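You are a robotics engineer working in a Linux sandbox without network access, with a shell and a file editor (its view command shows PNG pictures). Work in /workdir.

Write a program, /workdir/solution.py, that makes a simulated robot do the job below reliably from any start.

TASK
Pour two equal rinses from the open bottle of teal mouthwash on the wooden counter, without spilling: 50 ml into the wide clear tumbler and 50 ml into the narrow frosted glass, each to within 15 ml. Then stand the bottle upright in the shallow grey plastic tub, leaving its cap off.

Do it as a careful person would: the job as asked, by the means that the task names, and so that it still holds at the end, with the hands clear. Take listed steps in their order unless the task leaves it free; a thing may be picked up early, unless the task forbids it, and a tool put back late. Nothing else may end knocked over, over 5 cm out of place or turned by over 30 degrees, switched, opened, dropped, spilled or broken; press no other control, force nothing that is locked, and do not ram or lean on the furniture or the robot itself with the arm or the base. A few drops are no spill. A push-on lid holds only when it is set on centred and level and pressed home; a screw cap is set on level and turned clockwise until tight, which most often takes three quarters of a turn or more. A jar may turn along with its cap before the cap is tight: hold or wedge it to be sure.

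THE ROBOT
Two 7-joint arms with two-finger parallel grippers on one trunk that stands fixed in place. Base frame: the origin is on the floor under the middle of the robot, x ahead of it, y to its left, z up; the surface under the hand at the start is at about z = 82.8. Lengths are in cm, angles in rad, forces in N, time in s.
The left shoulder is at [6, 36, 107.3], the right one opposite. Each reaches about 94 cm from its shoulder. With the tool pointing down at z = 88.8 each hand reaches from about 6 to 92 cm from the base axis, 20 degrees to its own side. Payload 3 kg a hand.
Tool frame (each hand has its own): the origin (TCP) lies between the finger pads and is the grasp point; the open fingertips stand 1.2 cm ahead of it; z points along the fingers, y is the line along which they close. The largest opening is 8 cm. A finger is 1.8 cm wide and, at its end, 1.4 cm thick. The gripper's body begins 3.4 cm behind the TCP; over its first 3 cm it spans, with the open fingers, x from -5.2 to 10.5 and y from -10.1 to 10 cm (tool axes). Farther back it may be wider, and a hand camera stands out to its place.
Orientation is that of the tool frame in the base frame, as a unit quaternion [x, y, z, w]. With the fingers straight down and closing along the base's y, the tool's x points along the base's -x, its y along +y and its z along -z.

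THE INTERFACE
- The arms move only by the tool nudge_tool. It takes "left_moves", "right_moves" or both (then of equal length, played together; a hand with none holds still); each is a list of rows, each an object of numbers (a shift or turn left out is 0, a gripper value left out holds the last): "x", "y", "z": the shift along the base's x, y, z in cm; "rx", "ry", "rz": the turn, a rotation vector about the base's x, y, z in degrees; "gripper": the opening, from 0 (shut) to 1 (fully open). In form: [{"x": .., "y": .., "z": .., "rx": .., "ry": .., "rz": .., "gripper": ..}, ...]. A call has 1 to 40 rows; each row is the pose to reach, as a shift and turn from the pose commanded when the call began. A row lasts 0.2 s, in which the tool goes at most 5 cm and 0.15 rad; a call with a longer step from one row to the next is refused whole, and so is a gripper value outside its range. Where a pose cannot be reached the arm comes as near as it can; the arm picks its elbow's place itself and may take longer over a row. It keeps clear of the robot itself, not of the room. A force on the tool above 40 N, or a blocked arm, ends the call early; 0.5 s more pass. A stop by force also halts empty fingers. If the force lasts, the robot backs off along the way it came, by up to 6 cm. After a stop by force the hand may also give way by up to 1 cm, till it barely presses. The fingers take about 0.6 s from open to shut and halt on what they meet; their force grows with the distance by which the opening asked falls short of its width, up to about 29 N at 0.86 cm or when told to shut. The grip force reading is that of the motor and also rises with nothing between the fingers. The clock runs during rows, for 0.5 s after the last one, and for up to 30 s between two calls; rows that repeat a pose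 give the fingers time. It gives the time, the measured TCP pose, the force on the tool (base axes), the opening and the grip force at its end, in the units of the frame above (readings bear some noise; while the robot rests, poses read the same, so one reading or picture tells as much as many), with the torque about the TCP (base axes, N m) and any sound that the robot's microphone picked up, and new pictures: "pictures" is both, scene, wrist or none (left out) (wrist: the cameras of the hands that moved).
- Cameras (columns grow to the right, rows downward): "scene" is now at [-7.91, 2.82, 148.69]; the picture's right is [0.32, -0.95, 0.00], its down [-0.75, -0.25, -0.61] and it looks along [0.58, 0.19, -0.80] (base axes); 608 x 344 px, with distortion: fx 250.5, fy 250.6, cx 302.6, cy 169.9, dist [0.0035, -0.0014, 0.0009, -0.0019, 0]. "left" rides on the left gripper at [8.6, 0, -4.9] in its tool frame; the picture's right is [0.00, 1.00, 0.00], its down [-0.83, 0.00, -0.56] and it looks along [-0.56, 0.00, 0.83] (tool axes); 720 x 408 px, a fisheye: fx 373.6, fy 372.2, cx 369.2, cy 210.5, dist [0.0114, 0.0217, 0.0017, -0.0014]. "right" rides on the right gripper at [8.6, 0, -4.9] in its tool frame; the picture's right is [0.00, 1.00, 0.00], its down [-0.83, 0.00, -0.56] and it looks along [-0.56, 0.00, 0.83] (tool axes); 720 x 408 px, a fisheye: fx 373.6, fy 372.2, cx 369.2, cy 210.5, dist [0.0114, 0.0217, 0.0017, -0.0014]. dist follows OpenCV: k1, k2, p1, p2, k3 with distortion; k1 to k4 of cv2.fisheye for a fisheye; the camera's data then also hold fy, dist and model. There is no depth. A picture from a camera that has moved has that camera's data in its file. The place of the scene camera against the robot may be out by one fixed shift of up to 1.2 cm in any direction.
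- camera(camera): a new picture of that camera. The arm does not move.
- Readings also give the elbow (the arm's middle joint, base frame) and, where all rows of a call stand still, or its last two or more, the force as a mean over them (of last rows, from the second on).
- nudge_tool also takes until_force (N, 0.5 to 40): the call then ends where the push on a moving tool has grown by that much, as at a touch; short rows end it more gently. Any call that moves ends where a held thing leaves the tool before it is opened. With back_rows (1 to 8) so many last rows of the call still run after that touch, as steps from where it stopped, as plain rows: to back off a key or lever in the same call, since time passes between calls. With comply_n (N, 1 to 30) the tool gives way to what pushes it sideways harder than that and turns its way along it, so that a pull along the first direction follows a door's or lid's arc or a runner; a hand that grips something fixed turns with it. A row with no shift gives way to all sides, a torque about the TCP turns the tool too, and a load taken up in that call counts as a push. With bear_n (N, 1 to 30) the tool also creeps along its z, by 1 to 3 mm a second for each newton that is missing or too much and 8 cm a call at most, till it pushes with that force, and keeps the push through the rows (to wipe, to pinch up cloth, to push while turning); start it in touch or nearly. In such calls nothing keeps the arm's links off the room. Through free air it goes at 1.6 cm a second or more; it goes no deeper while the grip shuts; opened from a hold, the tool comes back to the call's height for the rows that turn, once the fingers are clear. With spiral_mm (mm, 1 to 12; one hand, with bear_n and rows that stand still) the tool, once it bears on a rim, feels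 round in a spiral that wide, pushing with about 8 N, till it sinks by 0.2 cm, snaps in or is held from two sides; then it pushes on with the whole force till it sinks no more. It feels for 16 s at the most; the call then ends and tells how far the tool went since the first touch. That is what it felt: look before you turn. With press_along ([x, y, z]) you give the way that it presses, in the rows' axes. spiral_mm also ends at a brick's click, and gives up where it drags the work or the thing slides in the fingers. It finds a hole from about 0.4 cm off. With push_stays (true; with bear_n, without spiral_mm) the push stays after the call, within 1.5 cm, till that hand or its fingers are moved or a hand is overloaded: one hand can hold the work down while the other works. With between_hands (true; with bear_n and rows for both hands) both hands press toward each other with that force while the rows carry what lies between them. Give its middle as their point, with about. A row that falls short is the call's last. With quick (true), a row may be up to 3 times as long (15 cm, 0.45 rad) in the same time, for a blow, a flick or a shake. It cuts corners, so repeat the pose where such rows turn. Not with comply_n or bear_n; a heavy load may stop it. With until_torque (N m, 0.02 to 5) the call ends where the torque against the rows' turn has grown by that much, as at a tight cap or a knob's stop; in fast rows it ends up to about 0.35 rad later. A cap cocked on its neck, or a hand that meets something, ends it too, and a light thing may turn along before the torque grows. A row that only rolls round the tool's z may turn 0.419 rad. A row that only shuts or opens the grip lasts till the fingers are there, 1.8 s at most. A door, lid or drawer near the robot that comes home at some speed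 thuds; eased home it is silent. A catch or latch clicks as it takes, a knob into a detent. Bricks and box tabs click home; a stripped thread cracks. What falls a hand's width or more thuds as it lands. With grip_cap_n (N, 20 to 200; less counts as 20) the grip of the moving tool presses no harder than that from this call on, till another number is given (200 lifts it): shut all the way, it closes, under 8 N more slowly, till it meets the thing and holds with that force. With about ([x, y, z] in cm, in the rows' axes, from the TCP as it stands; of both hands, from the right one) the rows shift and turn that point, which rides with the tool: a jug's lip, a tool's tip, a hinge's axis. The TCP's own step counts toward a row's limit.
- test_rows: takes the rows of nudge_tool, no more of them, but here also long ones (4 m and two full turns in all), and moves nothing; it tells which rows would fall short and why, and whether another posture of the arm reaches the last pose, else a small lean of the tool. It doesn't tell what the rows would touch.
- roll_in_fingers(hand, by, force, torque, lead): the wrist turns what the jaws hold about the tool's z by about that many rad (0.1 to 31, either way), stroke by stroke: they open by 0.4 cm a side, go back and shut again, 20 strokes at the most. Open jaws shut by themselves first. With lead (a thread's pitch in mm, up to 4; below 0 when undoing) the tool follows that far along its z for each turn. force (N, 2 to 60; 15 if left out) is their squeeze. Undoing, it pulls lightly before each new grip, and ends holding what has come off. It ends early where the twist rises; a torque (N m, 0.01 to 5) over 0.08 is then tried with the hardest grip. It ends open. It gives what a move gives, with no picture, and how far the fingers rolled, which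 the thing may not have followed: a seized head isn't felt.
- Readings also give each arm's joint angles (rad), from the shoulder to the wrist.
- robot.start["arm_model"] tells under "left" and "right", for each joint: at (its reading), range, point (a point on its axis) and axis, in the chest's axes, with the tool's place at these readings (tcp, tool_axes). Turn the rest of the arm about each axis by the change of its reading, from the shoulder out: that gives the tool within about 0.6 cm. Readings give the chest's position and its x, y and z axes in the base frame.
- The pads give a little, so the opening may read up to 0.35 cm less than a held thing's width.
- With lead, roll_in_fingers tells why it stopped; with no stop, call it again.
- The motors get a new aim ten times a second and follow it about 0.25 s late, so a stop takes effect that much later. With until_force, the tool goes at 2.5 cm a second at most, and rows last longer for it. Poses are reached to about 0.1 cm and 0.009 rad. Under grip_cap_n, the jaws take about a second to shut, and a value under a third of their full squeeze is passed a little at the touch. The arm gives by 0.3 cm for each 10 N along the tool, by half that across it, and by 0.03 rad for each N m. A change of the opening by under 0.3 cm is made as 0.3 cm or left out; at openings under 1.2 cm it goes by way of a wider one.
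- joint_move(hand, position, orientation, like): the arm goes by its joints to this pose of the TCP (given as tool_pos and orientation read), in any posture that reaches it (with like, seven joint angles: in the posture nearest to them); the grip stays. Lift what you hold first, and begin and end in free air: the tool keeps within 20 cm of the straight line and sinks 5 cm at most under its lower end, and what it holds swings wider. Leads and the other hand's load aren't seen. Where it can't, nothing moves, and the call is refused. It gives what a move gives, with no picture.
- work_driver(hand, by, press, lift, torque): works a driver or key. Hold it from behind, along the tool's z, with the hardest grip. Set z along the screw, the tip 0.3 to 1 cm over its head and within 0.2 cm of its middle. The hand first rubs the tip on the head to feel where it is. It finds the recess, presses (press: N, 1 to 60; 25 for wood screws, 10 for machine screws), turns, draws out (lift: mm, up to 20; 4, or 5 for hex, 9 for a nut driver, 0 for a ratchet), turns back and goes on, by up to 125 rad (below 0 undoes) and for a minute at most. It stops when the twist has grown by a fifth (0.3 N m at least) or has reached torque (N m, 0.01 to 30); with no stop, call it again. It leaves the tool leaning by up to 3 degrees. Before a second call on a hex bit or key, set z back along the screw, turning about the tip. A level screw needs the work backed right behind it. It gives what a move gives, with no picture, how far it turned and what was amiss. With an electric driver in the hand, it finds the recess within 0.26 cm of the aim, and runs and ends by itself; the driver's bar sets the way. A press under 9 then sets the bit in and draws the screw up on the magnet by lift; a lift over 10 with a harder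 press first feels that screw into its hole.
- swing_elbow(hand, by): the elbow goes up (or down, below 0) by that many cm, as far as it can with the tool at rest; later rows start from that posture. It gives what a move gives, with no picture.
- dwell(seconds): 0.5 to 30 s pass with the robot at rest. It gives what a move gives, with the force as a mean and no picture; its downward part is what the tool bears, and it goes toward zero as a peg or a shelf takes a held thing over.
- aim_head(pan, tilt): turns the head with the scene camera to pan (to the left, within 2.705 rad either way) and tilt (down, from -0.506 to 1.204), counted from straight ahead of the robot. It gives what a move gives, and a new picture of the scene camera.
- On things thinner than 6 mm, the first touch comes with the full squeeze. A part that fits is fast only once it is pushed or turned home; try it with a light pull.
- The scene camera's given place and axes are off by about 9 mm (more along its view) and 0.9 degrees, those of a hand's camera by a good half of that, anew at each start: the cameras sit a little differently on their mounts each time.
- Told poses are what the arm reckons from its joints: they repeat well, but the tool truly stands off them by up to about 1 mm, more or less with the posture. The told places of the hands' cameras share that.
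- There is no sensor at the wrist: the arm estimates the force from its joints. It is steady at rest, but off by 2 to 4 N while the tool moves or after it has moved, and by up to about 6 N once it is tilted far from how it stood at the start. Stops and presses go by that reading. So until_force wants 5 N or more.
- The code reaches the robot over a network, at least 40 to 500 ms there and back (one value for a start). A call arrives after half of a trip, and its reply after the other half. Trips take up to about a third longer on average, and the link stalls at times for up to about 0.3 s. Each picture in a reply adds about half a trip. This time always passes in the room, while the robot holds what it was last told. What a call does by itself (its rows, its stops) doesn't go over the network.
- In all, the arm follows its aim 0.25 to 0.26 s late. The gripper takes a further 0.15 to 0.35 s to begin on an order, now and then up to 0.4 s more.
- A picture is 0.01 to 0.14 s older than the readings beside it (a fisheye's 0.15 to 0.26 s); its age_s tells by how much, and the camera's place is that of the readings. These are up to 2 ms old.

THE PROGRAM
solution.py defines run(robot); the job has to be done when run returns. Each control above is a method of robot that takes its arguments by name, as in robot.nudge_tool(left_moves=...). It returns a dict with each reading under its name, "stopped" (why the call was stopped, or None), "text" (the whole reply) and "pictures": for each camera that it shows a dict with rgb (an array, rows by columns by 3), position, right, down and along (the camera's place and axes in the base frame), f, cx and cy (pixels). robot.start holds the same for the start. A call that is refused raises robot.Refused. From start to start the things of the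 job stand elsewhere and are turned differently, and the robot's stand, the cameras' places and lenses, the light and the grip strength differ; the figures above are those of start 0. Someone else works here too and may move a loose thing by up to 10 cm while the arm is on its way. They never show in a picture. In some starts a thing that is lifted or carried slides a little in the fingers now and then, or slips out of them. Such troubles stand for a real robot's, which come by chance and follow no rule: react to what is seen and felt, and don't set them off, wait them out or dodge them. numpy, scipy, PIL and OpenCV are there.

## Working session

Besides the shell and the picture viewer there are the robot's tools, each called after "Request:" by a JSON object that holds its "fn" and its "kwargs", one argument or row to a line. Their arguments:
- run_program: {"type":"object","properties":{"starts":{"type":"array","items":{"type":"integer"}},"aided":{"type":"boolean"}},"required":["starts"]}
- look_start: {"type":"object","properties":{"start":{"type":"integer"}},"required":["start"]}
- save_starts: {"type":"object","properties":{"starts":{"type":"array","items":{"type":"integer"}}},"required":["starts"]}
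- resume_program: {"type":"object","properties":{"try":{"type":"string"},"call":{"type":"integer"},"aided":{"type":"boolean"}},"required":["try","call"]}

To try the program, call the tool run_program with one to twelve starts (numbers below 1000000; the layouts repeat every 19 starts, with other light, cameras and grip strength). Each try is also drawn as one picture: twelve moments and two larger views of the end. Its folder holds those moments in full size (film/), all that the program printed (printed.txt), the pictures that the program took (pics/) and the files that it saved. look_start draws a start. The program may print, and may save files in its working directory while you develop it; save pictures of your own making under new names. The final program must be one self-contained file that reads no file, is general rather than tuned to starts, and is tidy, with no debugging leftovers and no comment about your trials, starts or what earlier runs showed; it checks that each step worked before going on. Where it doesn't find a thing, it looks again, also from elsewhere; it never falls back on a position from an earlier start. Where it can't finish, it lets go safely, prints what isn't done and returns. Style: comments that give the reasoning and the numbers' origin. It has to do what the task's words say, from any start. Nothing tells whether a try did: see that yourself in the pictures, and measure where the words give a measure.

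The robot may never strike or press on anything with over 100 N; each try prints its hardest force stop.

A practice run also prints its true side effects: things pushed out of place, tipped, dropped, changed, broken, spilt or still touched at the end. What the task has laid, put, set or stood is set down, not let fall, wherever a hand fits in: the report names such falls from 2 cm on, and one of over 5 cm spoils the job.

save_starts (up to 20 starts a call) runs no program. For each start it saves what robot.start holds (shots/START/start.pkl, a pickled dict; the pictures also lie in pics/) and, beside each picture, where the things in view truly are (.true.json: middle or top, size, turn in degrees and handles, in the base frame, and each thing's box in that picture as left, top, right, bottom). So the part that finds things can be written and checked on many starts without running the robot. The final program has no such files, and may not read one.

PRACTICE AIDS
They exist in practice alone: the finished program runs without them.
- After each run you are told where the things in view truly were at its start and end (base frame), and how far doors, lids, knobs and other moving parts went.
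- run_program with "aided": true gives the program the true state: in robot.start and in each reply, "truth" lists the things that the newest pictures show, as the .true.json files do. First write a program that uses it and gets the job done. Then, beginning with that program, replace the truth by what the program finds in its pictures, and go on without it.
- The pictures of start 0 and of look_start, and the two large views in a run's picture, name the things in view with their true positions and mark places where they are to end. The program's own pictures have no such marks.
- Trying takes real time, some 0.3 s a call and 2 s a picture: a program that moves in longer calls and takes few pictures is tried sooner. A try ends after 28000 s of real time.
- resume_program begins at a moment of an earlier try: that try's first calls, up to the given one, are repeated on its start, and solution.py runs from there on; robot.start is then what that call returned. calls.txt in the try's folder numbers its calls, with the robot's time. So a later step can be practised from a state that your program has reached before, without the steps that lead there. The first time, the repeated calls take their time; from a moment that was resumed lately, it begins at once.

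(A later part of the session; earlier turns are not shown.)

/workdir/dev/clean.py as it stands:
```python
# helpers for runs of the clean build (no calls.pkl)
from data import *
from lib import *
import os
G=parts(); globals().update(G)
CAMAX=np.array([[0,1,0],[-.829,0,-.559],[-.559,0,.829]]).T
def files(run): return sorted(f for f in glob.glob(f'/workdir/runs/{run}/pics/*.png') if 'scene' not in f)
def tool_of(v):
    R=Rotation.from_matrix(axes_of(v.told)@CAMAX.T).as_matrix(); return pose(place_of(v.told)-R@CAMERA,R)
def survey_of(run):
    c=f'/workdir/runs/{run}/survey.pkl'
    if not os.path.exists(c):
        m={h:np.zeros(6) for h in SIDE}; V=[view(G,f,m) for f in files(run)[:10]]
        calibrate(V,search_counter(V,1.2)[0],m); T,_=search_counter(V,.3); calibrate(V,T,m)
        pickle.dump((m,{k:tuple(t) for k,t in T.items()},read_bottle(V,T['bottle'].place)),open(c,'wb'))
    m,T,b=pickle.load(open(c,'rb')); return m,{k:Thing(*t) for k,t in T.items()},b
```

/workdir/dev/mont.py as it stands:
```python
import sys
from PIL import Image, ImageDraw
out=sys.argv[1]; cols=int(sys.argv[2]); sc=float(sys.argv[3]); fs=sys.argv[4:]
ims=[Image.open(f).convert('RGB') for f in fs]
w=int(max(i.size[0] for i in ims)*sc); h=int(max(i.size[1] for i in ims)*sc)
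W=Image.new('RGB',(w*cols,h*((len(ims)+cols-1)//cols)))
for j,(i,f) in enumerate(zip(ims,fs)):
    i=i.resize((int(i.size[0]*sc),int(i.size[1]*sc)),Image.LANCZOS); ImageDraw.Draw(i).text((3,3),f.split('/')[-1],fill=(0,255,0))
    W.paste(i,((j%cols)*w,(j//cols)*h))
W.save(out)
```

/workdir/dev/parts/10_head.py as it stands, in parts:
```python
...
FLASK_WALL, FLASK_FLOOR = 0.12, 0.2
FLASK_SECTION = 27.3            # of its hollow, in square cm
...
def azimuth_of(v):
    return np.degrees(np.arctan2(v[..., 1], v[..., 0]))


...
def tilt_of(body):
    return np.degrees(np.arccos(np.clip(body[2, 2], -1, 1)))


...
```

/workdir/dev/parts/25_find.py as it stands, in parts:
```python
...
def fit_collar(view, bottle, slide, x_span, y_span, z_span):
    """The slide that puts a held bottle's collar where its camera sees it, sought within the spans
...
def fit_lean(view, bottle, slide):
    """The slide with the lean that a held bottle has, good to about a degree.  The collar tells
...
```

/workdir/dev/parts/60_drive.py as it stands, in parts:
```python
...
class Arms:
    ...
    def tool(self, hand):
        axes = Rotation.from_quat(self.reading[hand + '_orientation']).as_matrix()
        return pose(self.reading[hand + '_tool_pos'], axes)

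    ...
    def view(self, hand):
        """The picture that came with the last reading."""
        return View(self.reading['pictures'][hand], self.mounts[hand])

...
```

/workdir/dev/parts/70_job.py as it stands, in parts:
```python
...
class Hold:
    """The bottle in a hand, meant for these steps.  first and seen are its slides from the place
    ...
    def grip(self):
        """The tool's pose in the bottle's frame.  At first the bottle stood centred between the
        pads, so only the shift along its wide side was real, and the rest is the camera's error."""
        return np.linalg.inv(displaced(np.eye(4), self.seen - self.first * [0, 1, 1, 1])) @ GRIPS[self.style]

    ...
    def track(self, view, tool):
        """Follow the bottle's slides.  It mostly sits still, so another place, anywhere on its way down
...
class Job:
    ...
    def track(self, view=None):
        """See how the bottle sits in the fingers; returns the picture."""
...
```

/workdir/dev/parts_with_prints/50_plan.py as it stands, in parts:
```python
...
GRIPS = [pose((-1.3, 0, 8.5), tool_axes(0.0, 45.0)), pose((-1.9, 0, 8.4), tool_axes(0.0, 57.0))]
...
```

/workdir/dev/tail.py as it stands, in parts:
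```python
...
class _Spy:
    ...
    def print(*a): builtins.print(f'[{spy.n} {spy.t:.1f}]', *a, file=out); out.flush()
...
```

Request:
{"fn": "run_program", "kwargs": {
  "starts": [1912,1913,1914,1915,1916,1917,1918,3800,3801,3802,3803,3804]
}}

```text
start 1912: the program ran to its end; ended at 224 s after 116 calls; force stops 0; side effects: none; picture: runs/017_start1912/film.png
truly, at the start (base frame, cm): mouthwash bottle middle [55.8, -8.9, 90.1], turned 79.0 degrees; rinsing cup middle [57.9, 5.9, 87.4], turned -75.0 degrees; toothbrush glass middle [63.0, 16.8, 88.1], turned -100.0 degrees; drip tub middle [78.5, -10.7, 84.2], turned -47.0 degrees
truly, at the end (base frame, cm): mouthwash bottle middle [78.5, -10.6, 90.5], turned 54.0 degrees; rinsing cup middle [57.9, 5.9, 87.4], turned -75.0 degrees; toothbrush glass middle [63.0, 16.8, 88.1], turned -100.0 degrees; drip tub middle [78.5, -10.7, 84.2], turned -47.0 degrees
truly, parts that move: soap dispenser pump slides from 0 (shut) to 14 (open) mm: -0 at the start, -0 to -0 on the way, -0 at the end; ultraviolet box start button slides from 0 (shut) to 3 (open) mm: -0 at the start, -0 to -0 on the way, -0 at the end; top vanity drawer slides from 0 (shut) to 350 (open) mm: 0 at the start, 0 to 0 on the way, 0 at the end; ultraviolet box lid turns from 0 (shut) to 100 (open) degrees: -0 at the start, -0 to -0 on the way, -0 at the end; middle vanity drawer slides from 0 (shut) to 350 (open) mm: 0 at the start, 0 to 0 on the way, 0 at the end
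The tumbler holds 46 ml.
The glass holds 48 ml.

start 1913: the program ran to its end; ended at 153 s after 94 calls; force stops 0; side effects: none; picture: runs/017_start1913/film.png
truly, at the start (base frame, cm): mouthwash bottle middle [51.2, -16.7, 90.1], turned -1.0 degrees; rinsing cup middle [59.0, 12.2, 87.4], turned 89.0 degrees; toothbrush glass middle [59.8, 3.2, 88.1], turned 5.0 degrees; drip tub middle [72.6, -14.9, 84.2], turned -133.0 degrees; soap dispenser pump middle [83.8, 27.0, 98.8], slid to -0.0 (shut 0.0, open 1.4); cleaning sponge middle [75.0, 24.0, 84.3]
truly, at the end (base frame, cm): mouthwash bottle middle [72.3, -14.5, 90.5], turned 139.0 degrees; rinsing cup middle [59.0, 12.2, 87.4], turned 89.0 degrees; toothbrush glass middle [59.8, 3.2, 88.1], turned 5.0 degrees; drip tub middle [72.6, -14.9, 84.2], turned -133.0 degrees
truly, parts that move: soap dispenser pump slides from 0 (shut) to 14 (open) mm: -0 at the start, -0 to -0 on the way, -0 at the end; basin tap lever turns from 0 (shut) to 26 (open) degrees: -0 at the start, -0 to -0 on the way, -0 at the end; ultraviolet box start button slides from 0 (shut) to 3 (open) mm: -0 at the start, -0 to -0 on the way, -0 at the end; top vanity drawer slides from 0 (shut) to 350 (open) mm: 0 at the start, 0 to 0 on the way, 0 at the end; ultraviolet box lid turns from 0 (shut) to 100 (open) degrees: -0 at the start, -0 to -0 on the way, -0 at the end; battery tester test button slides from 0 (shut) to 3 (open) mm: -0 at the start, -0 to -0 on the way, -0 at the end
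The tumbler holds 50 ml.
The glass holds 47 ml.

start 1914: the program ran to its end; ended at 150 s after 91 calls; force stops 0; side effects: none; picture: runs/017_start1914/film.png
truly, at the start (base frame, cm): mouthwash bottle middle [53.4, -18.7, 90.1], turned 98.0 degrees; rinsing cup middle [52.6, 16.2, 87.4], turned -122.0 degrees; toothbrush glass middle [79.2, -2.2, 88.1], turned 139.0 degrees; drip tub middle [80.0, -24.6, 84.2], turned -112.0 degrees; soap dispenser pump middle [88.8, 22.0, 98.8], slid to -0.0 (shut 0.0, open 1.4); cleaning sponge middle [80.0, 19.0, 84.3]; roll-on deodorant middle [103.0, -30.9, 125.5], turned -98.0 degrees; roll-on deodorant cap middle [103.0, -30.9, 129.1], turned -98.0 degrees; cotton ball middle [102.2, -38.4, 121.6], turned -109.0 degrees
truly, at the end (base frame, cm): mouthwash bottle middle [80.2, -24.5, 90.5], turned 152.0 degrees; rinsing cup middle [52.6, 16.2, 87.4], turned -122.0 degrees; toothbrush glass middle [79.2, -2.2, 88.1], turned 139.0 degrees; drip tub middle [80.0, -24.6, 84.2], turned -112.0 degrees
truly, parts that move: soap dispenser pump slides from 0 (shut) to 14 (open) mm: -0 at the start, -0 to -0 on the way, -0 at the end; ultraviolet box start button slides from 0 (shut) to 3 (open) mm: -0 at the start, -0 to -0 on the way, -0 at the end; ultraviolet box lid turns from 0 (shut) to 100 (open) degrees: -0 at the start, -0 to -0 on the way, -0 at the end; top vanity drawer slides from 0 (shut) to 350 (open) mm: 0 at the start, 0 to 0 on the way, 0 at the end; top right bench drawer slides from 0 (shut) to 380 (open) mm: 0 at the start, 0 to 0 on the way, 0 at the end; battery charger power switch turns from 0 (shut) to 12 (open) degrees: -0 at the start, -0 to -0 on the way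, -0 at the end; basin tap lever turns from 0 (shut) to 26 (open) degrees: -0 at the start, -0 to -0 on the way, -0 at the end
The tumbler holds 50 ml.
The glass holds 44 ml.

start 1915: the program ran to its end; ended at 173 s after 93 calls; force stops 0; side effects: none; picture: runs/017_start1915/film.png
truly, at the start (base frame, cm): mouthwash bottle middle [53.6, -29.4, 90.1], turned -179.0 degrees; rinsing cup middle [51.2, 4.0, 87.4], turned -50.0 degrees; toothbrush glass middle [61.1, 17.7, 88.1], turned -129.0 degrees; drip tub middle [75.0, -0.1, 84.2], turned 71.0 degrees; soap dispenser pump middle [88.8, 17.0, 98.8], slid to -0.0 (shut 0.0, open 1.4); ultraviolet box start button middle [76.3, 29.0, 86.1], slid to -0.0 (shut 0.0, open 0.3); cleaning sponge middle [80.0, 14.0, 84.3]; ultraviolet box lid middle [83.4, 37.0, 88.5], turned to -0.0 degrees (shut 0.0, open 100.0); soap dispenser middle [90.0, 17.0, 89.5], turned -90.0 degrees; roll-on deodorant middle [103.0, -35.9, 125.5], turned -98.0 degrees; ultraviolet box middle [81.6, 37.0, 85.3], turned -90.0 degrees; cotton bud pot middle [105.0, -30.5, 124.9], turned -85.0 degrees; hair wax jar middle [105.0, -22.1, 124.4], turned -98.0 degrees; cotton bud pot lid middle [105.0, -30.5, 128.4], turned -85.0 degrees; hair wax jar lid middle [105.0, -22.1, 127.0], turned -98.0 degrees
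truly, at the end (base frame, cm): mouthwash bottle middle [75.1, -0.1, 90.5], turned -19.0 degrees; rinsing cup middle [51.2, 4.0, 87.4], turned -50.0 degrees; toothbrush glass middle [61.1, 17.7, 88.1], turned -129.0 degrees; drip tub middle [75.0, -0.1, 84.2], turned 71.0 degrees
truly, parts that move: soap dispenser pump slides from 0 (shut) to 14 (open) mm: -0 at the start, -0 to -0 on the way, -0 at the end; ultraviolet box start button slides from 0 (shut) to 3 (open) mm: -0 at the start, -0 to -0 on the way, -0 at the end; ultraviolet box lid turns from 0 (shut) to 100 (open) degrees: -0 at the start, -0 to -0 on the way, -0 at the end; top vanity drawer slides from 0 (shut) to 350 (open) mm: 0 at the start, 0 to 0 on the way, 0 at the end; battery tester test button slides from 0 (shut) to 3 (open) mm: -0 at the start, -0 to -0 on the way, -0 at the end; top right bench drawer slides from 0 (shut) to 380 (open) mm: 0 at the start, 0 to 0 on the way, 0 at the end
The tumbler holds 47 ml.
The glass holds 49 ml.

start 1916: the program ran to its end; ended at 182 s after 91 calls; force stops 0; side effects: none; picture: runs/017_start1916/film.png
truly, at the start (base frame, cm): mouthwash bottle middle [58.6, -23.3, 90.1], turned -125.0 degrees; rinsing cup middle [51.7, 16.6, 87.4], turned 83.0 degrees; toothbrush glass middle [62.9, 8.0, 88.1], turned 157.0 degrees; drip tub middle [75.3, -0.2, 84.2], turned 12.0 degrees; soap dispenser pump middle [83.8, 27.0, 98.8], slid to -0.0 (shut 0.0, open 1.4); cotton ball middle [97.2, -33.3, 121.6], turned -109.0 degrees; ultraviolet box start button middle [71.3, 39.0, 86.1], slid to -0.0 (shut 0.0, open 0.3); roll-on deodorant middle [98.0, -25.9, 125.5], turned -98.0 degrees; roll-on deodorant cap middle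 [98.0, -25.9, 129.1], turned -98.0 degrees; cleaning sponge middle [75.0, 24.0, 84.3]; cotton bud pot middle [100.0, -20.5, 124.9], turned -85.0 degrees; soap dispenser middle [85.0, 27.0, 89.5], turned -90.0 degrees; cotton bud pot lid middle [100.0, -20.5, 128.4], turned -85.0 degrees; ultraviolet box lid middle [78.4, 47.0, 88.5], turned to -0.0 degrees (shut 0.0, open 100.0); hair wax jar middle [100.0, -12.1, 124.4], turned -98.0 degrees; basin tap lever middle [87.5, -57.5, 102.7], turned to -0.0 degrees (shut 0.0, open 26.0)
truly, at the end (base frame, cm): mouthwash bottle middle [75.1, -0.2, 90.5], turned 97.0 degrees; rinsing cup middle [51.7, 16.6, 87.4], turned 83.0 degrees; toothbrush glass middle [62.9, 8.0, 88.1], turned 157.0 degrees; drip tub middle [75.3, -0.2, 84.2], turned 12.0 degrees
truly, parts that move: soap dispenser pump slides from 0 (shut) to 14 (open) mm: -0 at the start, -0 to -0 on the way, -0 at the end; ultraviolet box start button slides from 0 (shut) to 3 (open) mm: -0 at the start, -0 to -0 on the way, -0 at the end; ultraviolet box lid turns from 0 (shut) to 100 (open) degrees: -0 at the start, -0 to -0 on the way, -0 at the end; basin tap lever turns from 0 (shut) to 26 (open) degrees: -0 at the start, -0 to -0 on the way, -0 at the end; top vanity drawer slides from 0 (shut) to 350 (open) mm: 0 at the start, 0 to 0 on the way, 0 at the end; battery tester test button slides from 0 (shut) to 3 (open) mm: -0 at the start, -0 to -0 on the way, -0 at the end; top right bench drawer slides from 0 (shut) to 380 (open) mm: 0 at the start, 0 to 0 on the way, 0 at the end; battery charger power switch turns from 0 (shut) to 12 (open) degrees: -0 at the start, -0 to -0 on the way, -0 at the end
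The tumbler holds 46 ml.
The glass holds 46 ml.

start 1917: the program ran to its end; ended at 155 s after 94 calls; force stops 0; side effects: none; picture: runs/017_start1917/film.png
truly, at the start (base frame, cm): mouthwash bottle middle [67.9, -3.4, 90.1], turned -119.0 degrees; rinsing cup middle [56.8, -0.3, 87.4], turned 54.0 degrees; toothbrush glass middle [58.0, -13.0, 88.1], turned 57.0 degrees; drip tub middle [82.7, 3.0, 84.2], turned 94.0 degrees
truly, at the end (base frame, cm): mouthwash bottle middle [82.8, 3.0, 90.5], turned 9.0 degrees; rinsing cup middle [56.8, -0.3, 87.4], turned 54.0 degrees; toothbrush glass middle [58.0, -13.0, 88.1], turned 57.0 degrees; drip tub middle [82.7, 3.0, 84.2], turned 94.0 degrees
truly, parts that move: soap dispenser pump slides from 0 (shut) to 14 (open) mm: -0 at the start, -0 to -0 on the way, -0 at the end; ultraviolet box start button slides from 0 (shut) to 3 (open) mm: -0 at the start, -0 to -0 on the way, -0 at the end; ultraviolet box lid turns from 0 (shut) to 100 (open) degrees: -0 at the start, -0 to -0 on the way, -0 at the end; top vanity drawer slides from 0 (shut) to 350 (open) mm: 0 at the start, 0 to 0 on the way, 0 at the end; middle vanity drawer slides from 0 (shut) to 350 (open) mm: 0 at the start, 0 to 0 on the way, 0 at the end; basin tap lever turns from 0 (shut) to 26 (open) degrees: -0 at the start, -0 to -0 on the way, -0 at the end; battery charger power switch turns from 0 (shut) to 12 (open) degrees: -0 at the start, -0 to -0 on the way, -0 at the end
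The tumbler holds 51 ml.
The glass holds 46 ml.

start 1918: the program ran to its end; ended at 180 s after 93 calls; force stops 0; side effects: none; picture: runs/017_start1918/film.png
truly, at the start (base frame, cm): mouthwash bottle middle [49.1, -35.2, 90.1], turned 83.0 degrees; rinsing cup middle [66.1, -5.3, 87.4], turned 5.0 degrees; toothbrush glass middle [53.1, -7.0, 88.1], turned -52.0 degrees; drip tub middle [79.5, -20.1, 84.2], turned 13.0 degrees; soap dispenser pump middle [88.8, 17.0, 98.8], slid to -0.0 (shut 0.0, open 1.4); cleaning sponge middle [80.0, 14.0, 84.3]; ultraviolet box start button middle [76.3, 29.0, 86.1], slid to -0.0 (shut 0.0, open 0.3); soap dispenser middle [90.0, 17.0, 89.5], turned -90.0 degrees; ultraviolet box lid middle [83.4, 37.0, 88.5], turned to -0.0 degrees (shut 0.0, open 100.0)
truly, at the end (base frame, cm): mouthwash bottle middle [79.3, -20.0, 90.5], turned 113.0 degrees; rinsing cup middle [66.1, -5.3, 87.4], turned 5.0 degrees; toothbrush glass middle [53.1, -7.0, 88.1], turned -52.0 degrees; drip tub middle [79.5, -20.1, 84.2], turned 13.0 degrees
truly, parts that move: soap dispenser pump slides from 0 (shut) to 14 (open) mm: -0 at the start, -0 to -0 on the way, -0 at the end; ultraviolet box start button slides from 0 (shut) to 3 (open) mm: -0 at the start, -0 to -0 on the way, -0 at the end; ultraviolet box lid turns from 0 (shut) to 100 (open) degrees: -0 at the start, -0 to -0 on the way, -0 at the end; top vanity drawer slides from 0 (shut) to 350 (open) mm: 0 at the start, 0 to 0 on the way, 0 at the end; battery charger power switch turns from 0 (shut) to 12 (open) degrees: -0 at the start, -0 to -0 on the way, -0 at the end; battery tester test button slides from 0 (shut) to 3 (open) mm: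 -0 at the start, -0 to -0 on the way, -0 at the end
The tumbler holds 46 ml.
The glass holds 47 ml.

start 3800: the program ran to its end; ended at 157 s after 92 calls; force stops 0; side effects: none; picture: runs/017_start3800/film.png
truly, at the start (base frame, cm): mouthwash bottle middle [62.1, -20.9, 90.1], turned -1.0 degrees; rinsing cup middle [50.2, 22.3, 87.4], turned -93.0 degrees; toothbrush glass middle [61.7, 20.3, 88.1], turned 162.0 degrees; drip tub middle [55.3, -8.0, 84.2], turned -71.0 degrees; soap dispenser pump middle [83.8, 27.0, 98.8], slid to -0.0 (shut 0.0, open 1.4); ultraviolet box start button middle [71.3, 39.0, 86.1], slid to -0.0 (shut 0.0, open 0.3); cleaning sponge middle [75.0, 24.0, 84.3]; soap dispenser middle [85.0, 27.0, 89.5], turned -90.0 degrees; ultraviolet box lid middle [78.4, 47.0, 88.5], turned to -0.0 degrees (shut 0.0, open 100.0); ultraviolet box middle [76.6, 47.0, 85.3], turned -90.0 degrees
truly, at the end (base frame, cm): mouthwash bottle middle [55.2, -8.3, 90.5], turned 18.0 degrees; rinsing cup middle [50.2, 22.3, 87.4], turned -93.0 degrees; toothbrush glass middle [61.7, 20.3, 88.1], turned 162.0 degrees; drip tub middle [55.3, -8.0, 84.2], turned -71.0 degrees
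truly, parts that move: soap dispenser pump slides from 0 (shut) to 14 (open) mm: -0 at the start, -0 to -0 on the way, -0 at the end; ultraviolet box start button slides from 0 (shut) to 3 (open) mm: -0 at the start, -0 to -0 on the way, -0 at the end; ultraviolet box lid turns from 0 (shut) to 100 (open) degrees: -0 at the start, -0 to -0 on the way, -0 at the end; basin tap lever turns from 0 (shut) to 26 (open) degrees: -0 at the start, -0 to -0 on the way, -0 at the end; top vanity drawer slides from 0 (shut) to 350 (open) mm: 0 at the start, 0 to 0 on the way, 0 at the end
The tumbler holds 45 ml.
The glass holds 47 ml.

start 3801: the program ran to its end; ended at 149 s after 93 calls; force stops 0; side effects: none; picture: runs/017_start3801/film.png
truly, at the start (base frame, cm): mouthwash bottle middle [76.9, -27.3, 90.1], turned -7.0 degrees; rinsing cup middle [60.8, 7.4, 87.4], turned -55.0 degrees; toothbrush glass middle [53.3, -7.1, 88.1], turned 147.0 degrees; drip tub middle [62.7, -23.0, 84.2], turned -122.0 degrees
truly, at the end (base frame, cm): mouthwash bottle middle [62.8, -22.9, 90.5], turned 148.0 degrees; rinsing cup middle [60.8, 7.4, 87.4], turned -55.0 degrees; toothbrush glass middle [53.3, -7.1, 88.1], turned 147.0 degrees; drip tub middle [62.7, -23.0, 84.2], turned -122.0 degrees
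truly, parts that move: soap dispenser pump slides from 0 (shut) to 14 (open) mm: -0 at the start, -0 to -0 on the way, -0 at the end; ultraviolet box start button slides from 0 (shut) to 3 (open) mm: -0 at the start, -0 to -0 on the way, -0 at the end; ultraviolet box lid turns from 0 (shut) to 100 (open) degrees: -0 at the start, -0 to -0 on the way, -0 at the end; top vanity drawer slides from 0 (shut) to 350 (open) mm: 0 at the start, 0 to 0 on the way, 0 at the end; basin tap lever turns from 0 (shut) to 26 (open) degrees: -0 at the start, -0 to -0 on the way, -0 at the end; battery charger power switch turns from 0 (shut) to 12 (open) degrees: -0 at the start, -0 to -0 on the way, -0 at the end
The tumbler holds 48 ml.
The glass holds 46 ml.

start 3802: the program ran to its end; ended at 185 s after 116 calls; force stops 0; side effects: none; picture: runs/017_start3802/film.png
truly, at the start (base frame, cm): mouthwash bottle middle [79.9, -16.7, 90.1], turned 21.0 degrees; rinsing cup middle [55.3, 25.6, 87.4], turned 172.0 degrees; toothbrush glass middle [76.4, 22.5, 88.1], turned -135.0 degrees; drip tub middle [71.0, 11.9, 84.2], turned -77.0 degrees; ultraviolet box start button middle [81.3, 39.0, 86.1], slid to -0.0 (shut 0.0, open 0.3)
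truly, at the end (base frame, cm): mouthwash bottle middle [71.2, 12.2, 90.5], turned -162.0 degrees; rinsing cup middle [55.3, 25.6, 87.4], turned 172.0 degrees; toothbrush glass middle [76.4, 22.5, 88.1], turned -135.0 degrees; drip tub middle [71.0, 11.9, 84.2], turned -77.0 degrees
truly, parts that move: ultraviolet box start button slides from 0 (shut) to 3 (open) mm: -0 at the start, -0 to -0 on the way, -0 at the end; soap dispenser pump slides from 0 (shut) to 14 (open) mm: -0 at the start, -0 to -0 on the way, -0 at the end; top vanity drawer slides from 0 (shut) to 350 (open) mm: 0 at the start, 0 to 0 on the way, 0 at the end; ultraviolet box lid turns from 0 (shut) to 100 (open) degrees: -0 at the start, -0 to -0 on the way, -0 at the end; middle vanity drawer slides from 0 (shut) to 350 (open) mm: 0 at the start, 0 to 0 on the way, 0 at the end
The tumbler holds 51 ml.
The glass holds 45 ml.

start 3803: the program ran to its end; ended at 245 s after 166 calls; force stops 0; side effects: none; picture: runs/017_start3803/film.png
truly, at the start (base frame, cm): mouthwash bottle middle [68.5, -15.1, 90.1], turned -110.0 degrees; rinsing cup middle [62.3, 0.2, 87.4], turned 103.0 degrees; toothbrush glass middle [49.8, -8.0, 88.1], turned -30.0 degrees; drip tub middle [90.1, -13.3, 84.2], turned 89.0 degrees; soap dispenser pump middle [88.8, 22.0, 98.8], slid to -0.0 (shut 0.0, open 1.4); ultraviolet box start button middle [76.3, 34.0, 86.1], slid to -0.0 (shut 0.0, open 0.3); cleaning sponge middle [80.0, 19.0, 84.3]; soap dispenser middle [90.0, 22.0, 89.5], turned -90.0 degrees; ultraviolet box lid middle [83.4, 42.0, 88.5], turned to -0.0 degrees (shut 0.0, open 100.0); ultraviolet box middle [81.6, 42.0, 85.3], turned -90.0 degrees; basin plug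 middle [90.0, 12.0, 84.1], turned -90.0 degrees
truly, at the end (base frame, cm): mouthwash bottle middle [62.3, 19.2, 90.1], turned 179.0 degrees; rinsing cup middle [62.3, 0.2, 87.4], turned 103.0 degrees; toothbrush glass middle [49.8, -8.0, 88.1], turned -30.0 degrees; drip tub middle [90.1, -13.3, 84.2], turned 89.0 degrees
truly, parts that move: soap dispenser pump slides from 0 (shut) to 14 (open) mm: -0 at the start, -0 to -0 on the way, -0 at the end; ultraviolet box start button slides from 0 (shut) to 3 (open) mm: -0 at the start, -0 to -0 on the way, -0 at the end; ultraviolet box lid turns from 0 (shut) to 100 (open) degrees: -0 at the start, -0 to -0 on the way, -0 at the end; top vanity drawer slides from 0 (shut) to 350 (open) mm: 0 at the start, 0 to 0 on the way, 0 at the end; battery charger power switch turns from 0 (shut) to 12 (open) degrees: -0 at the start, -0 to -0 on the way, -0 at the end
The tumbler holds 42 ml.
The tumbler holds 51 ml.
The glass holds 18 ml.
The glass holds 23 ml.
The glass holds 20 ml.
The glass holds 20 ml.
Stopped: the level in the glass does not rise to a rinse.
Setback: the bottle is not where it was.
Not done: the rinse in the glass.
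Not done: the bottle is not in the tub.

start 3804: the program ran to its end; ended at 167 s after 93 calls; force stops 0; side effects: none; picture: runs/017_start3804/film.png
truly, at the start (base frame, cm): mouthwash bottle middle [59.2, -0.6, 90.1], turned -110.0 degrees; rinsing cup middle [75.9, 0.6, 87.4], turned -21.0 degrees; toothbrush glass middle [44.5, 2.9, 88.1], turned -83.0 degrees; drip tub middle [69.1, -18.7, 84.2], turned -172.0 degrees; soap dispenser pump middle [83.8, 17.0, 98.8], slid to -0.0 (shut 0.0, open 1.4); ultraviolet box start button middle [71.3, 29.0, 86.1], slid to -0.0 (shut 0.0, open 0.3); cleaning sponge middle [75.0, 14.0, 84.3]; ultraviolet box lid middle [78.4, 37.0, 88.5], turned to -0.0 degrees (shut 0.0, open 100.0); soap dispenser middle [85.0, 17.0, 89.5], turned -90.0 degrees; hair wax jar middle [100.0, -22.1, 124.4], turned -98.0 degrees; hair wax jar lid middle [100.0, -22.1, 127.0], turned -98.0 degrees; hair clay jar middle [100.2, -15.3, 124.5], turned -98.0 degrees; ultraviolet box middle [76.6, 37.0, 85.3], turned -90.0 degrees; hair clay jar lid middle [100.2, -15.3, 127.2], turned -98.0 degrees
truly, at the end (base frame, cm): mouthwash bottle middle [69.4, -18.7, 90.5], turned 92.0 degrees; rinsing cup middle [75.9, 0.6, 87.4], turned -21.0 degrees; toothbrush glass middle [44.5, 2.9, 88.1], turned -83.0 degrees; drip tub middle [69.1, -18.7, 84.2], turned -172.0 degrees
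truly, parts that move: soap dispenser pump slides from 0 (shut) to 14 (open) mm: -0 at the start, -0 to -0 on the way, -0 at the end; ultraviolet box start button slides from 0 (shut) to 3 (open) mm: -0 at the start, -0 to -0 on the way, -0 at the end; ultraviolet box lid turns from 0 (shut) to 100 (open) degrees: -0 at the start, -0 to -0 on the way, -0 at the end; top vanity drawer slides from 0 (shut) to 350 (open) mm: 0 at the start, 0 to 0 on the way, 0 at the end; middle vanity drawer slides from 0 (shut) to 350 (open) mm: 0 at the start, 0 to 0 on the way, 0 at the end
The tumbler holds 48 ml.
The glass holds 47 ml.
```

```bash
cd /workdir/dev; ls ../runs/017_start3803/pics/*.png | sed 's/.*\///; s/.png//' | tr '\n' ' '; sed -n 45,170p ../runs/017_start3803/calls.txt | awk '{printf "%s:%s:%s ", $1,$2,substr($4,1,3)}'
```

```text
000_left 000_right 000_scene 004_right 006_right 008_right 011_right 015_left 017_left 019_left 022_left 028_right 032_right 034_right 042_right 043_right 047_right 049_right 051_right 054_right 057_right 061_right 064_right 067_right 071_right 075_right 077_left 078_right 079_left 079_right 080_left 080_right 082_left 082_right 083_left 083_right 084_left 084_right 085_left 085_right 086_left 086_right 089_left 090_right 091_left 091_right 092_left 092_right 093_left 093_right 094_left 094_right 096_left 096_right 097_left 097_right 098_left 098_right 099_left 099_right 100_left 100_right 101_left 101_right 104_left 106_right 112_right 116_right 118_left 119_right 120_left 120_right 121_left 121_right 122_left 122_right 123_left 123_right 125_left 125_right 126_left 126_right 127_left 127_right 128_left 128_right 129_left 129_right 130_left 130_right 131_left 131_right 134_left 135_right 136_left 136_right 137_left 137_right 138_left 138_right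 139_left 139_right 140_left 140_right 141_left 141_right 143_left 143_right 144_left 144_right 145_left 145_right 147_left 148_right 149_left 149_right 150_left 150_right 151_left 151_right 153_left 153_right 154_left 154_right 155_left 155_right 156_left 156_right 157_left 157_right 158_left 158_right 160_left 161_right 162_left 162_right 164_left 164_right 165_left 165_right 166_left 166_right 167_left 167_right 168_left 168_right 169_left 169_right 170_left 170_right 171_left 171_right 174_left 180_right 182_right 185_right 187_right 190_right 45:85.9:nud 46:87.9:nud 47:88.0:cam 48:88.3:tes 49:90.7:nud 50:90.8:cam 51:92.7:nud 52:94.6:nud 53:94.7:cam 54:96.7:nud 55:96.8:cam 56:101.6:tes 57:103.2:nud 58:103.3:cam 59:103.9:tes 60:108.7:nud 61:108.8:cam 62:111.0:nud 63:111.1:cam 64:111.3:cam 65:113.8:nud 66:115.1:nud 67:116.3:nud 68:117.6:nud 69:118.8:nud 70:120.1:nud 71:121.5:nud 72:123.2:nud 73:123.3:cam 74:123.4:cam 75:125.0:nud 76:126.5:nud 77:127.8:nud 78:129.1:nud 79:130.4:nud 80:131.6:nud 81:132.9:nud 82:134.1:nud 83:135.5:nud 84:136.7:nud 85:138.4:nud 86:138.5:cam 87:140.4:nud 88:140.5:cam 89:141.0:tes 90:145.1:nud 91:149.5:tes 92:151.9:nud 93:152.0:cam 94:152.6:tes 95:155.6:nud 96:155.7:cam 97:158.1:nud 98:158.2:cam 99:158.4:cam 100:160.2:nud 101:161.5:nud 102:162.9:nud 103:164.2:nud 104:165.5:nud 105:166.8:nud 106:168.1:nud 107:169.4:nud 108:170.7:nud 109:172.0:nud 110:173.3:nud 111:175.4:nud 112:175.5:cam 113:175.6:cam 114:177.3:nud 115:178.6:nud 116:179.8:nud 117:181.1:nud 118:182.4:nud 119:183.7:nud 120:185.0:nud 121:186.2:nud 122:187.6:nud 123:189.7:nud 124:189.8:cam 125:190.0:cam 126:191.6:nud 127:192.9:nud 128:194.2:nud 129:195.4:nud 130:196.8:nud 131:198.1:nud 132:199.4:nud 133:200.7:nud 134:201.9:nud 135:204.1:nud 136:204.2:cam 137:204.3:cam 138:206.1:nud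 139:207.3:nud 140:208.6:nud 141:209.9:nud 142:211.2:nud 143:212.5:nud 144:213.8:nud 145:215.1:nud 146:216.3:nud 147:218.4:nud 148:218.5:cam 149:221.0:nud 150:221.2:tes 151:224.3:nud 152:224.6:tes 153:227.4:nud 154:227.4:cam 155:229.2:nud 156:229.4:cam 157:231.8:nud 158:231.9:cam 159:234.1:nud 160:234.2:cam 161:235.8:nud 162:237.8:nud 163:237.9:cam 164:238.1:tes 165:244.1:nud 166:244.9:nud 
```

View /workdir/runs/017_start3803/film.png

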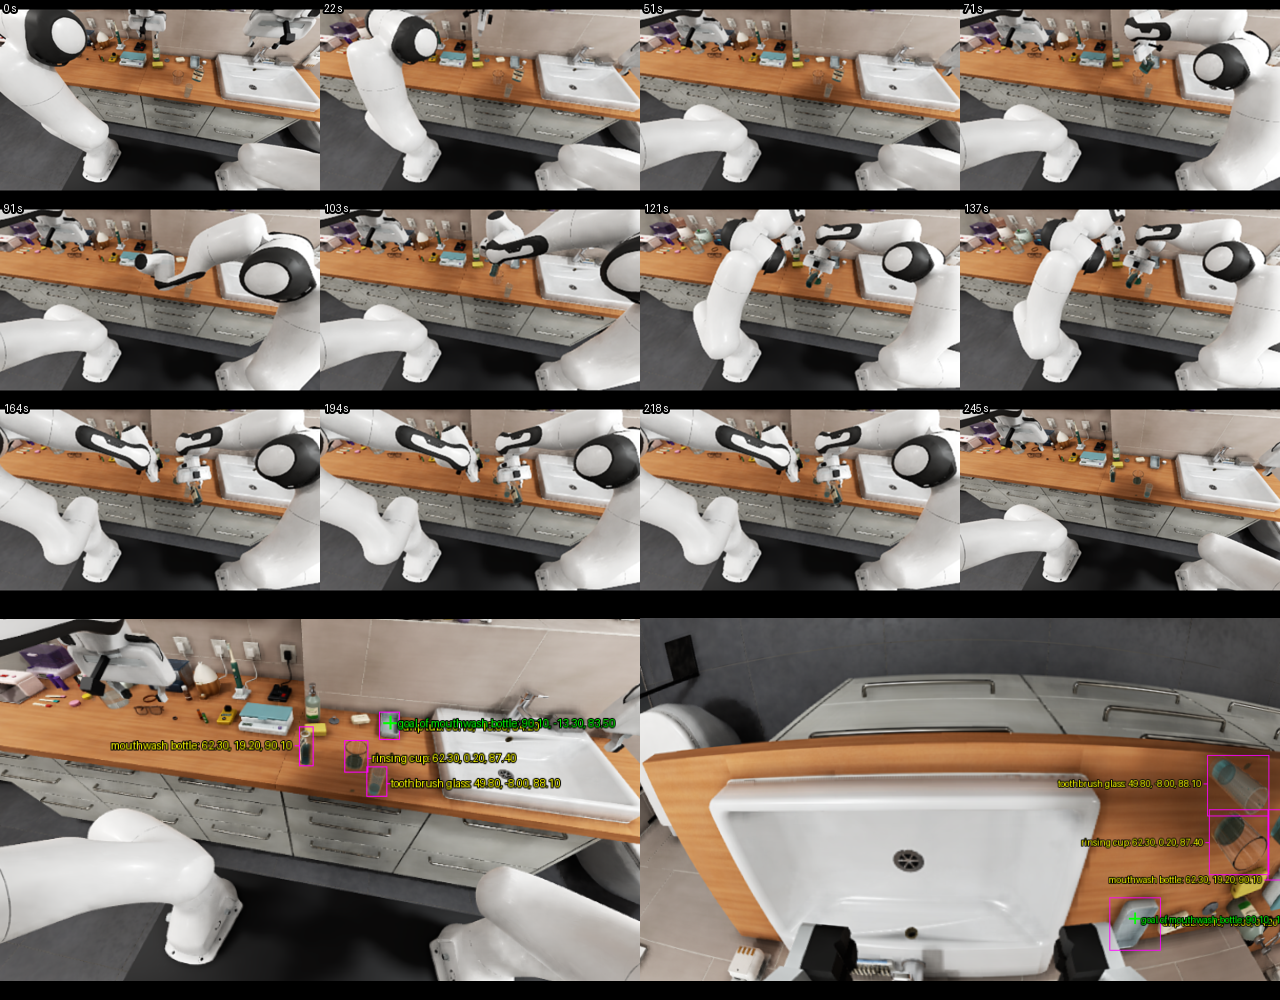

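```bash
cd /workdir/runs/017_start3803/pics; python /workdir/dev/mont.py /tmp/m2.png 3 0.85 118_left.png 131_left.png 174_left.png 119_right.png 131_right.png 171_right.png; cd /workdir/dev; cat > t61.py <<'E'
from clean import *
run='017_start3803'; m,T,b=survey_of(run); print(m,T,b,(b[1]-FLASK_FLOOR)*FLASK_SECTION); H=None
for f in files(run):
    n=int(f.split('/')[-1][:3])
    if 'right' not in f or n<64 or n>171: continue
    v=view(G,f,m); tool=tool_of(v); B0=tool@np.linalg.inv(GRIPS[0])
    if H is None: s,sc=fit_collar(v,B0,np.zeros(4),(-.9,.9),(-.3,.3),(-.4,.7)); H=Hold('right',0,[],fit_lean(v,B0,s)); print(sc)
    else: H.track(v,tool)
    B=tool@np.linalg.inv(H.grip())
    print(n,(H.seen).round(2),'tilt',round(tilt_of(B),1),'nominal',round(tilt_of(B0),1),'roll',round(-azimuth_of(-B[2,:3])))
E
python t61.py
```

```text
{'left': array([-0.18698014,  0.77074191,  0.06422935, -0.13584423,  0.56444299,
        0.06040385]), 'right': array([ 0.39758879, -0.29241996,  0.40577268,  0.40231661,  0.63847522,
        0.53688172])} {'tub': Thing(place=array([ 90.16550597, -13.30044615,  82.8       ]), yaw=np.float64(-2.0)), 'tumbler': Thing(place=array([62.25167817,  0.13379409, 82.8       ]), yaw=0.0), 'bottle': Thing(place=array([ 68.44279899, -15.12646602,  82.8       ]), yaw=0.0), 'glass': Thing(place=array([49.78526873, -8.03958669, 82.8       ]), yaw=0.0)} (np.float64(70.43686746297706), 7.271669936516481) 193.05658926689995
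0.96790227023038
64 [ 0.08 -0.06  0.1   0.  ] tilt 0.2 nominal 0.2 roll -6
67 [ 0.07 -0.06  0.11  0.  ] tilt 0.3 nominal 0.3 roll -15
71 [-0.1  -0.05  0.03 -2.5 ] tilt 27.6 nominal 30.1 roll -1
75 [-0.1  -0.05  0.02 -2.75] tilt 27.3 nominal 30.0 roll -1
78 [-0.09 -0.05  0.06 -2.75] tilt 64.5 nominal 67.2 roll 0
79 [-0.1  -0.05  0.06 -3.  ] tilt 73.2 nominal 76.2 roll 0
80 [-0.1  -0.05  0.07 -3.  ] tilt 75.1 nominal 78.1 roll 0
82 [-0.11 -0.05  0.08 -2.5 ] tilt 77.7 nominal 80.2 roll 0
83 [-0.11 -0.05  0.09 -2.25] tilt 79.9 nominal 82.1 roll 0
84 [-0.12 -0.06  0.1  -2.5 ] tilt 81.8 nominal 84.3 roll 0
85 [-0.11 -0.06  0.06 -2.25] tilt 84.0 nominal 86.2 roll 0
86 [-0.13 -0.07  0.09 -2.  ] tilt 85.1 nominal 87.1 roll 0
90 [-0.09 -0.05  0.08 -2.25] tilt 73.6 nominal 75.8 roll 0
91 [-0.1  -0.05  0.08 -2.5 ] tilt 79.5 nominal 82.0 roll 0
92 [-0.09 -0.05  0.05 -2.5 ] tilt 80.2 nominal 82.7 roll 0
93 [-0.1  -0.06  0.05 -2.5 ] tilt 80.7 nominal 83.2 roll 0
94 [-0.11 -0.05  0.04 -2.75] tilt 81.2 nominal 84.0 roll 0
96 [-0.1  -0.05  0.07 -2.5 ] tilt 81.9 nominal 84.4 roll 0
97 [-0.11 -0.06  0.06 -2.75] tilt 82.3 nominal 85.1 roll 0
98 [-0.11 -0.05  0.07 -2.5 ] tilt 83.3 nominal 85.8 roll 0
99 [-0.11 -0.06  0.05 -2.5 ] tilt 83.2 nominal 85.7 roll 0
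100 [-0.1  -0.06  0.03 -2.5 ] tilt 83.4 nominal 85.9 roll 0
101 [-0.11 -0.06  0.06 -2.5 ] tilt 84.0 nominal 86.5 roll 0
106 [-0.46 -0.04  0.13 -7.75] tilt 24.8 nominal 32.5 roll -1
112 [ -0.69  -0.04   0.07 -11.  ] tilt 27.0 nominal 38.0 roll 1
116 [ -0.69  -0.04  -0.03 -11.25] tilt 26.8 nominal 38.0 roll 0
119 [ -0.69  -0.04  -0.03 -11.25] tilt 71.5 nominal 82.8 roll 0
120 [ -0.69  -0.04  -0.03 -11.25] tilt 80.5 nominal 91.7 roll 0
121 [ -0.69  -0.04  -0.03 -11.25] tilt 82.1 nominal 93.3 roll 0
122 [ -0.69  -0.04  -0.03 -11.25] tilt 84.3 nominal 95.5 roll 0
123 [ -0.69  -0.04  -0.03 -11.25] tilt 86.4 nominal 97.6 roll 0
125 [ -0.69  -0.04  -0.03 -11.25] tilt 88.4 nominal 99.7 roll 0
126 [ -0.69  -0.04  -0.03 -11.25] tilt 90.2 nominal 101.4 roll 0
127 [ -0.69  -0.04  -0.03 -11.25] tilt 92.4 nominal 103.7 roll 0
128 [ -0.69  -0.04  -0.03 -11.25] tilt 94.5 nominal 105.7 roll 0
129 [ -0.69  -0.04  -0.03 -11.25] tilt 96.3 nominal 107.5 roll 0
130 [ -0.69  -0.04  -0.03 -11.25] tilt 98.2 nominal 109.5 roll 0
131 [ -0.69  -0.04  -0.03 -11.25] tilt 100.2 nominal 111.4 roll 0
135 [ -0.69  -0.04  -0.03 -11.25] tilt 90.2 nominal 101.5 roll 0
136 [ -0.69  -0.04  -0.03 -11.25] tilt 83.4 nominal 94.6 roll 0
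137 [ -0.69  -0.04  -0.03 -11.25] tilt 84.9 nominal 96.1 roll 0
138 [ -0.69  -0.04  -0.03 -11.25] tilt 87.0 nominal 98.3 roll 0
139 [ -0.69  -0.04  -0.03 -11.25] tilt 89.2 nominal 100.5 roll 0
140 [ -0.67   0.1    0.15 -11.  ] tilt 91.2 nominal 102.2 roll 0
141 [ -0.67   0.1    0.15 -11.  ] tilt 93.3 nominal 104.3 roll 0
143 [ -0.67   0.1    0.15 -11.  ] tilt 95.4 nominal 106.4 roll 0
144 [ -0.67   0.1    0.15 -11.  ] tilt 97.4 nominal 108.4 roll 0
145 [ -0.67   0.1    0.15 -11.  ] tilt 99.2 nominal 110.2 roll 0
148 [ -0.67   0.1    0.15 -11.  ] tilt 89.4 nominal 100.4 roll 0
149 [ -0.67   0.1    0.15 -11.  ] tilt 83.8 nominal 94.8 roll 0
150 [ -0.67   0.1    0.15 -11.  ] tilt 85.7 nominal 96.7 roll 0
151 [ -0.67   0.1    0.15 -11.  ] tilt 87.9 nominal 98.9 roll 0
153 [ -0.67   0.1    0.15 -11.  ] tilt 90.0 nominal 101.0 roll 0
154 [ -0.67   0.1    0.15 -11.  ] tilt 92.0 nominal 103.0 roll 0
155 [ -0.67   0.1    0.15 -11.  ] tilt 93.9 nominal 104.9 roll 0
156 [ -0.67   0.1    0.15 -11.  ] tilt 95.8 nominal 106.8 roll 0
157 [ -0.67   0.1    0.15 -11.  ] tilt 97.8 nominal 108.8 roll 0
158 [ -0.67   0.1    0.15 -11.  ] tilt 99.9 nominal 110.9 roll 0
161 [ -0.67   0.1    0.15 -11.  ] tilt 89.9 nominal 100.9 roll 0
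162 [ -0.67   0.1    0.15 -11.  ] tilt 83.4 nominal 94.4 roll 0
164 [ -0.67   0.1    0.15 -11.  ] tilt 85.5 nominal 96.5 roll 0
165 [ -0.67   0.1    0.15 -11.  ] tilt 87.7 nominal 98.7 roll 0
166 [ -0.67   0.1    0.15 -11.  ] tilt 89.6 nominal 100.6 roll 0
167 [ -0.67   0.1    0.15 -11.  ] tilt 91.7 nominal 102.7 roll 0
168 [ -0.67   0.1    0.15 -11.  ] tilt 93.5 nominal 104.5 roll 0
169 [ -0.67   0.1    0.15 -11.  ] tilt 95.4 nominal 106.4 roll 0
170 [ -0.67   0.1    0.15 -11.  ] tilt 97.5 nominal 108.5 roll 0
171 [ -0.67   0.1    0.15 -11.  ] tilt 99.6 nominal 110.6 roll 0
```

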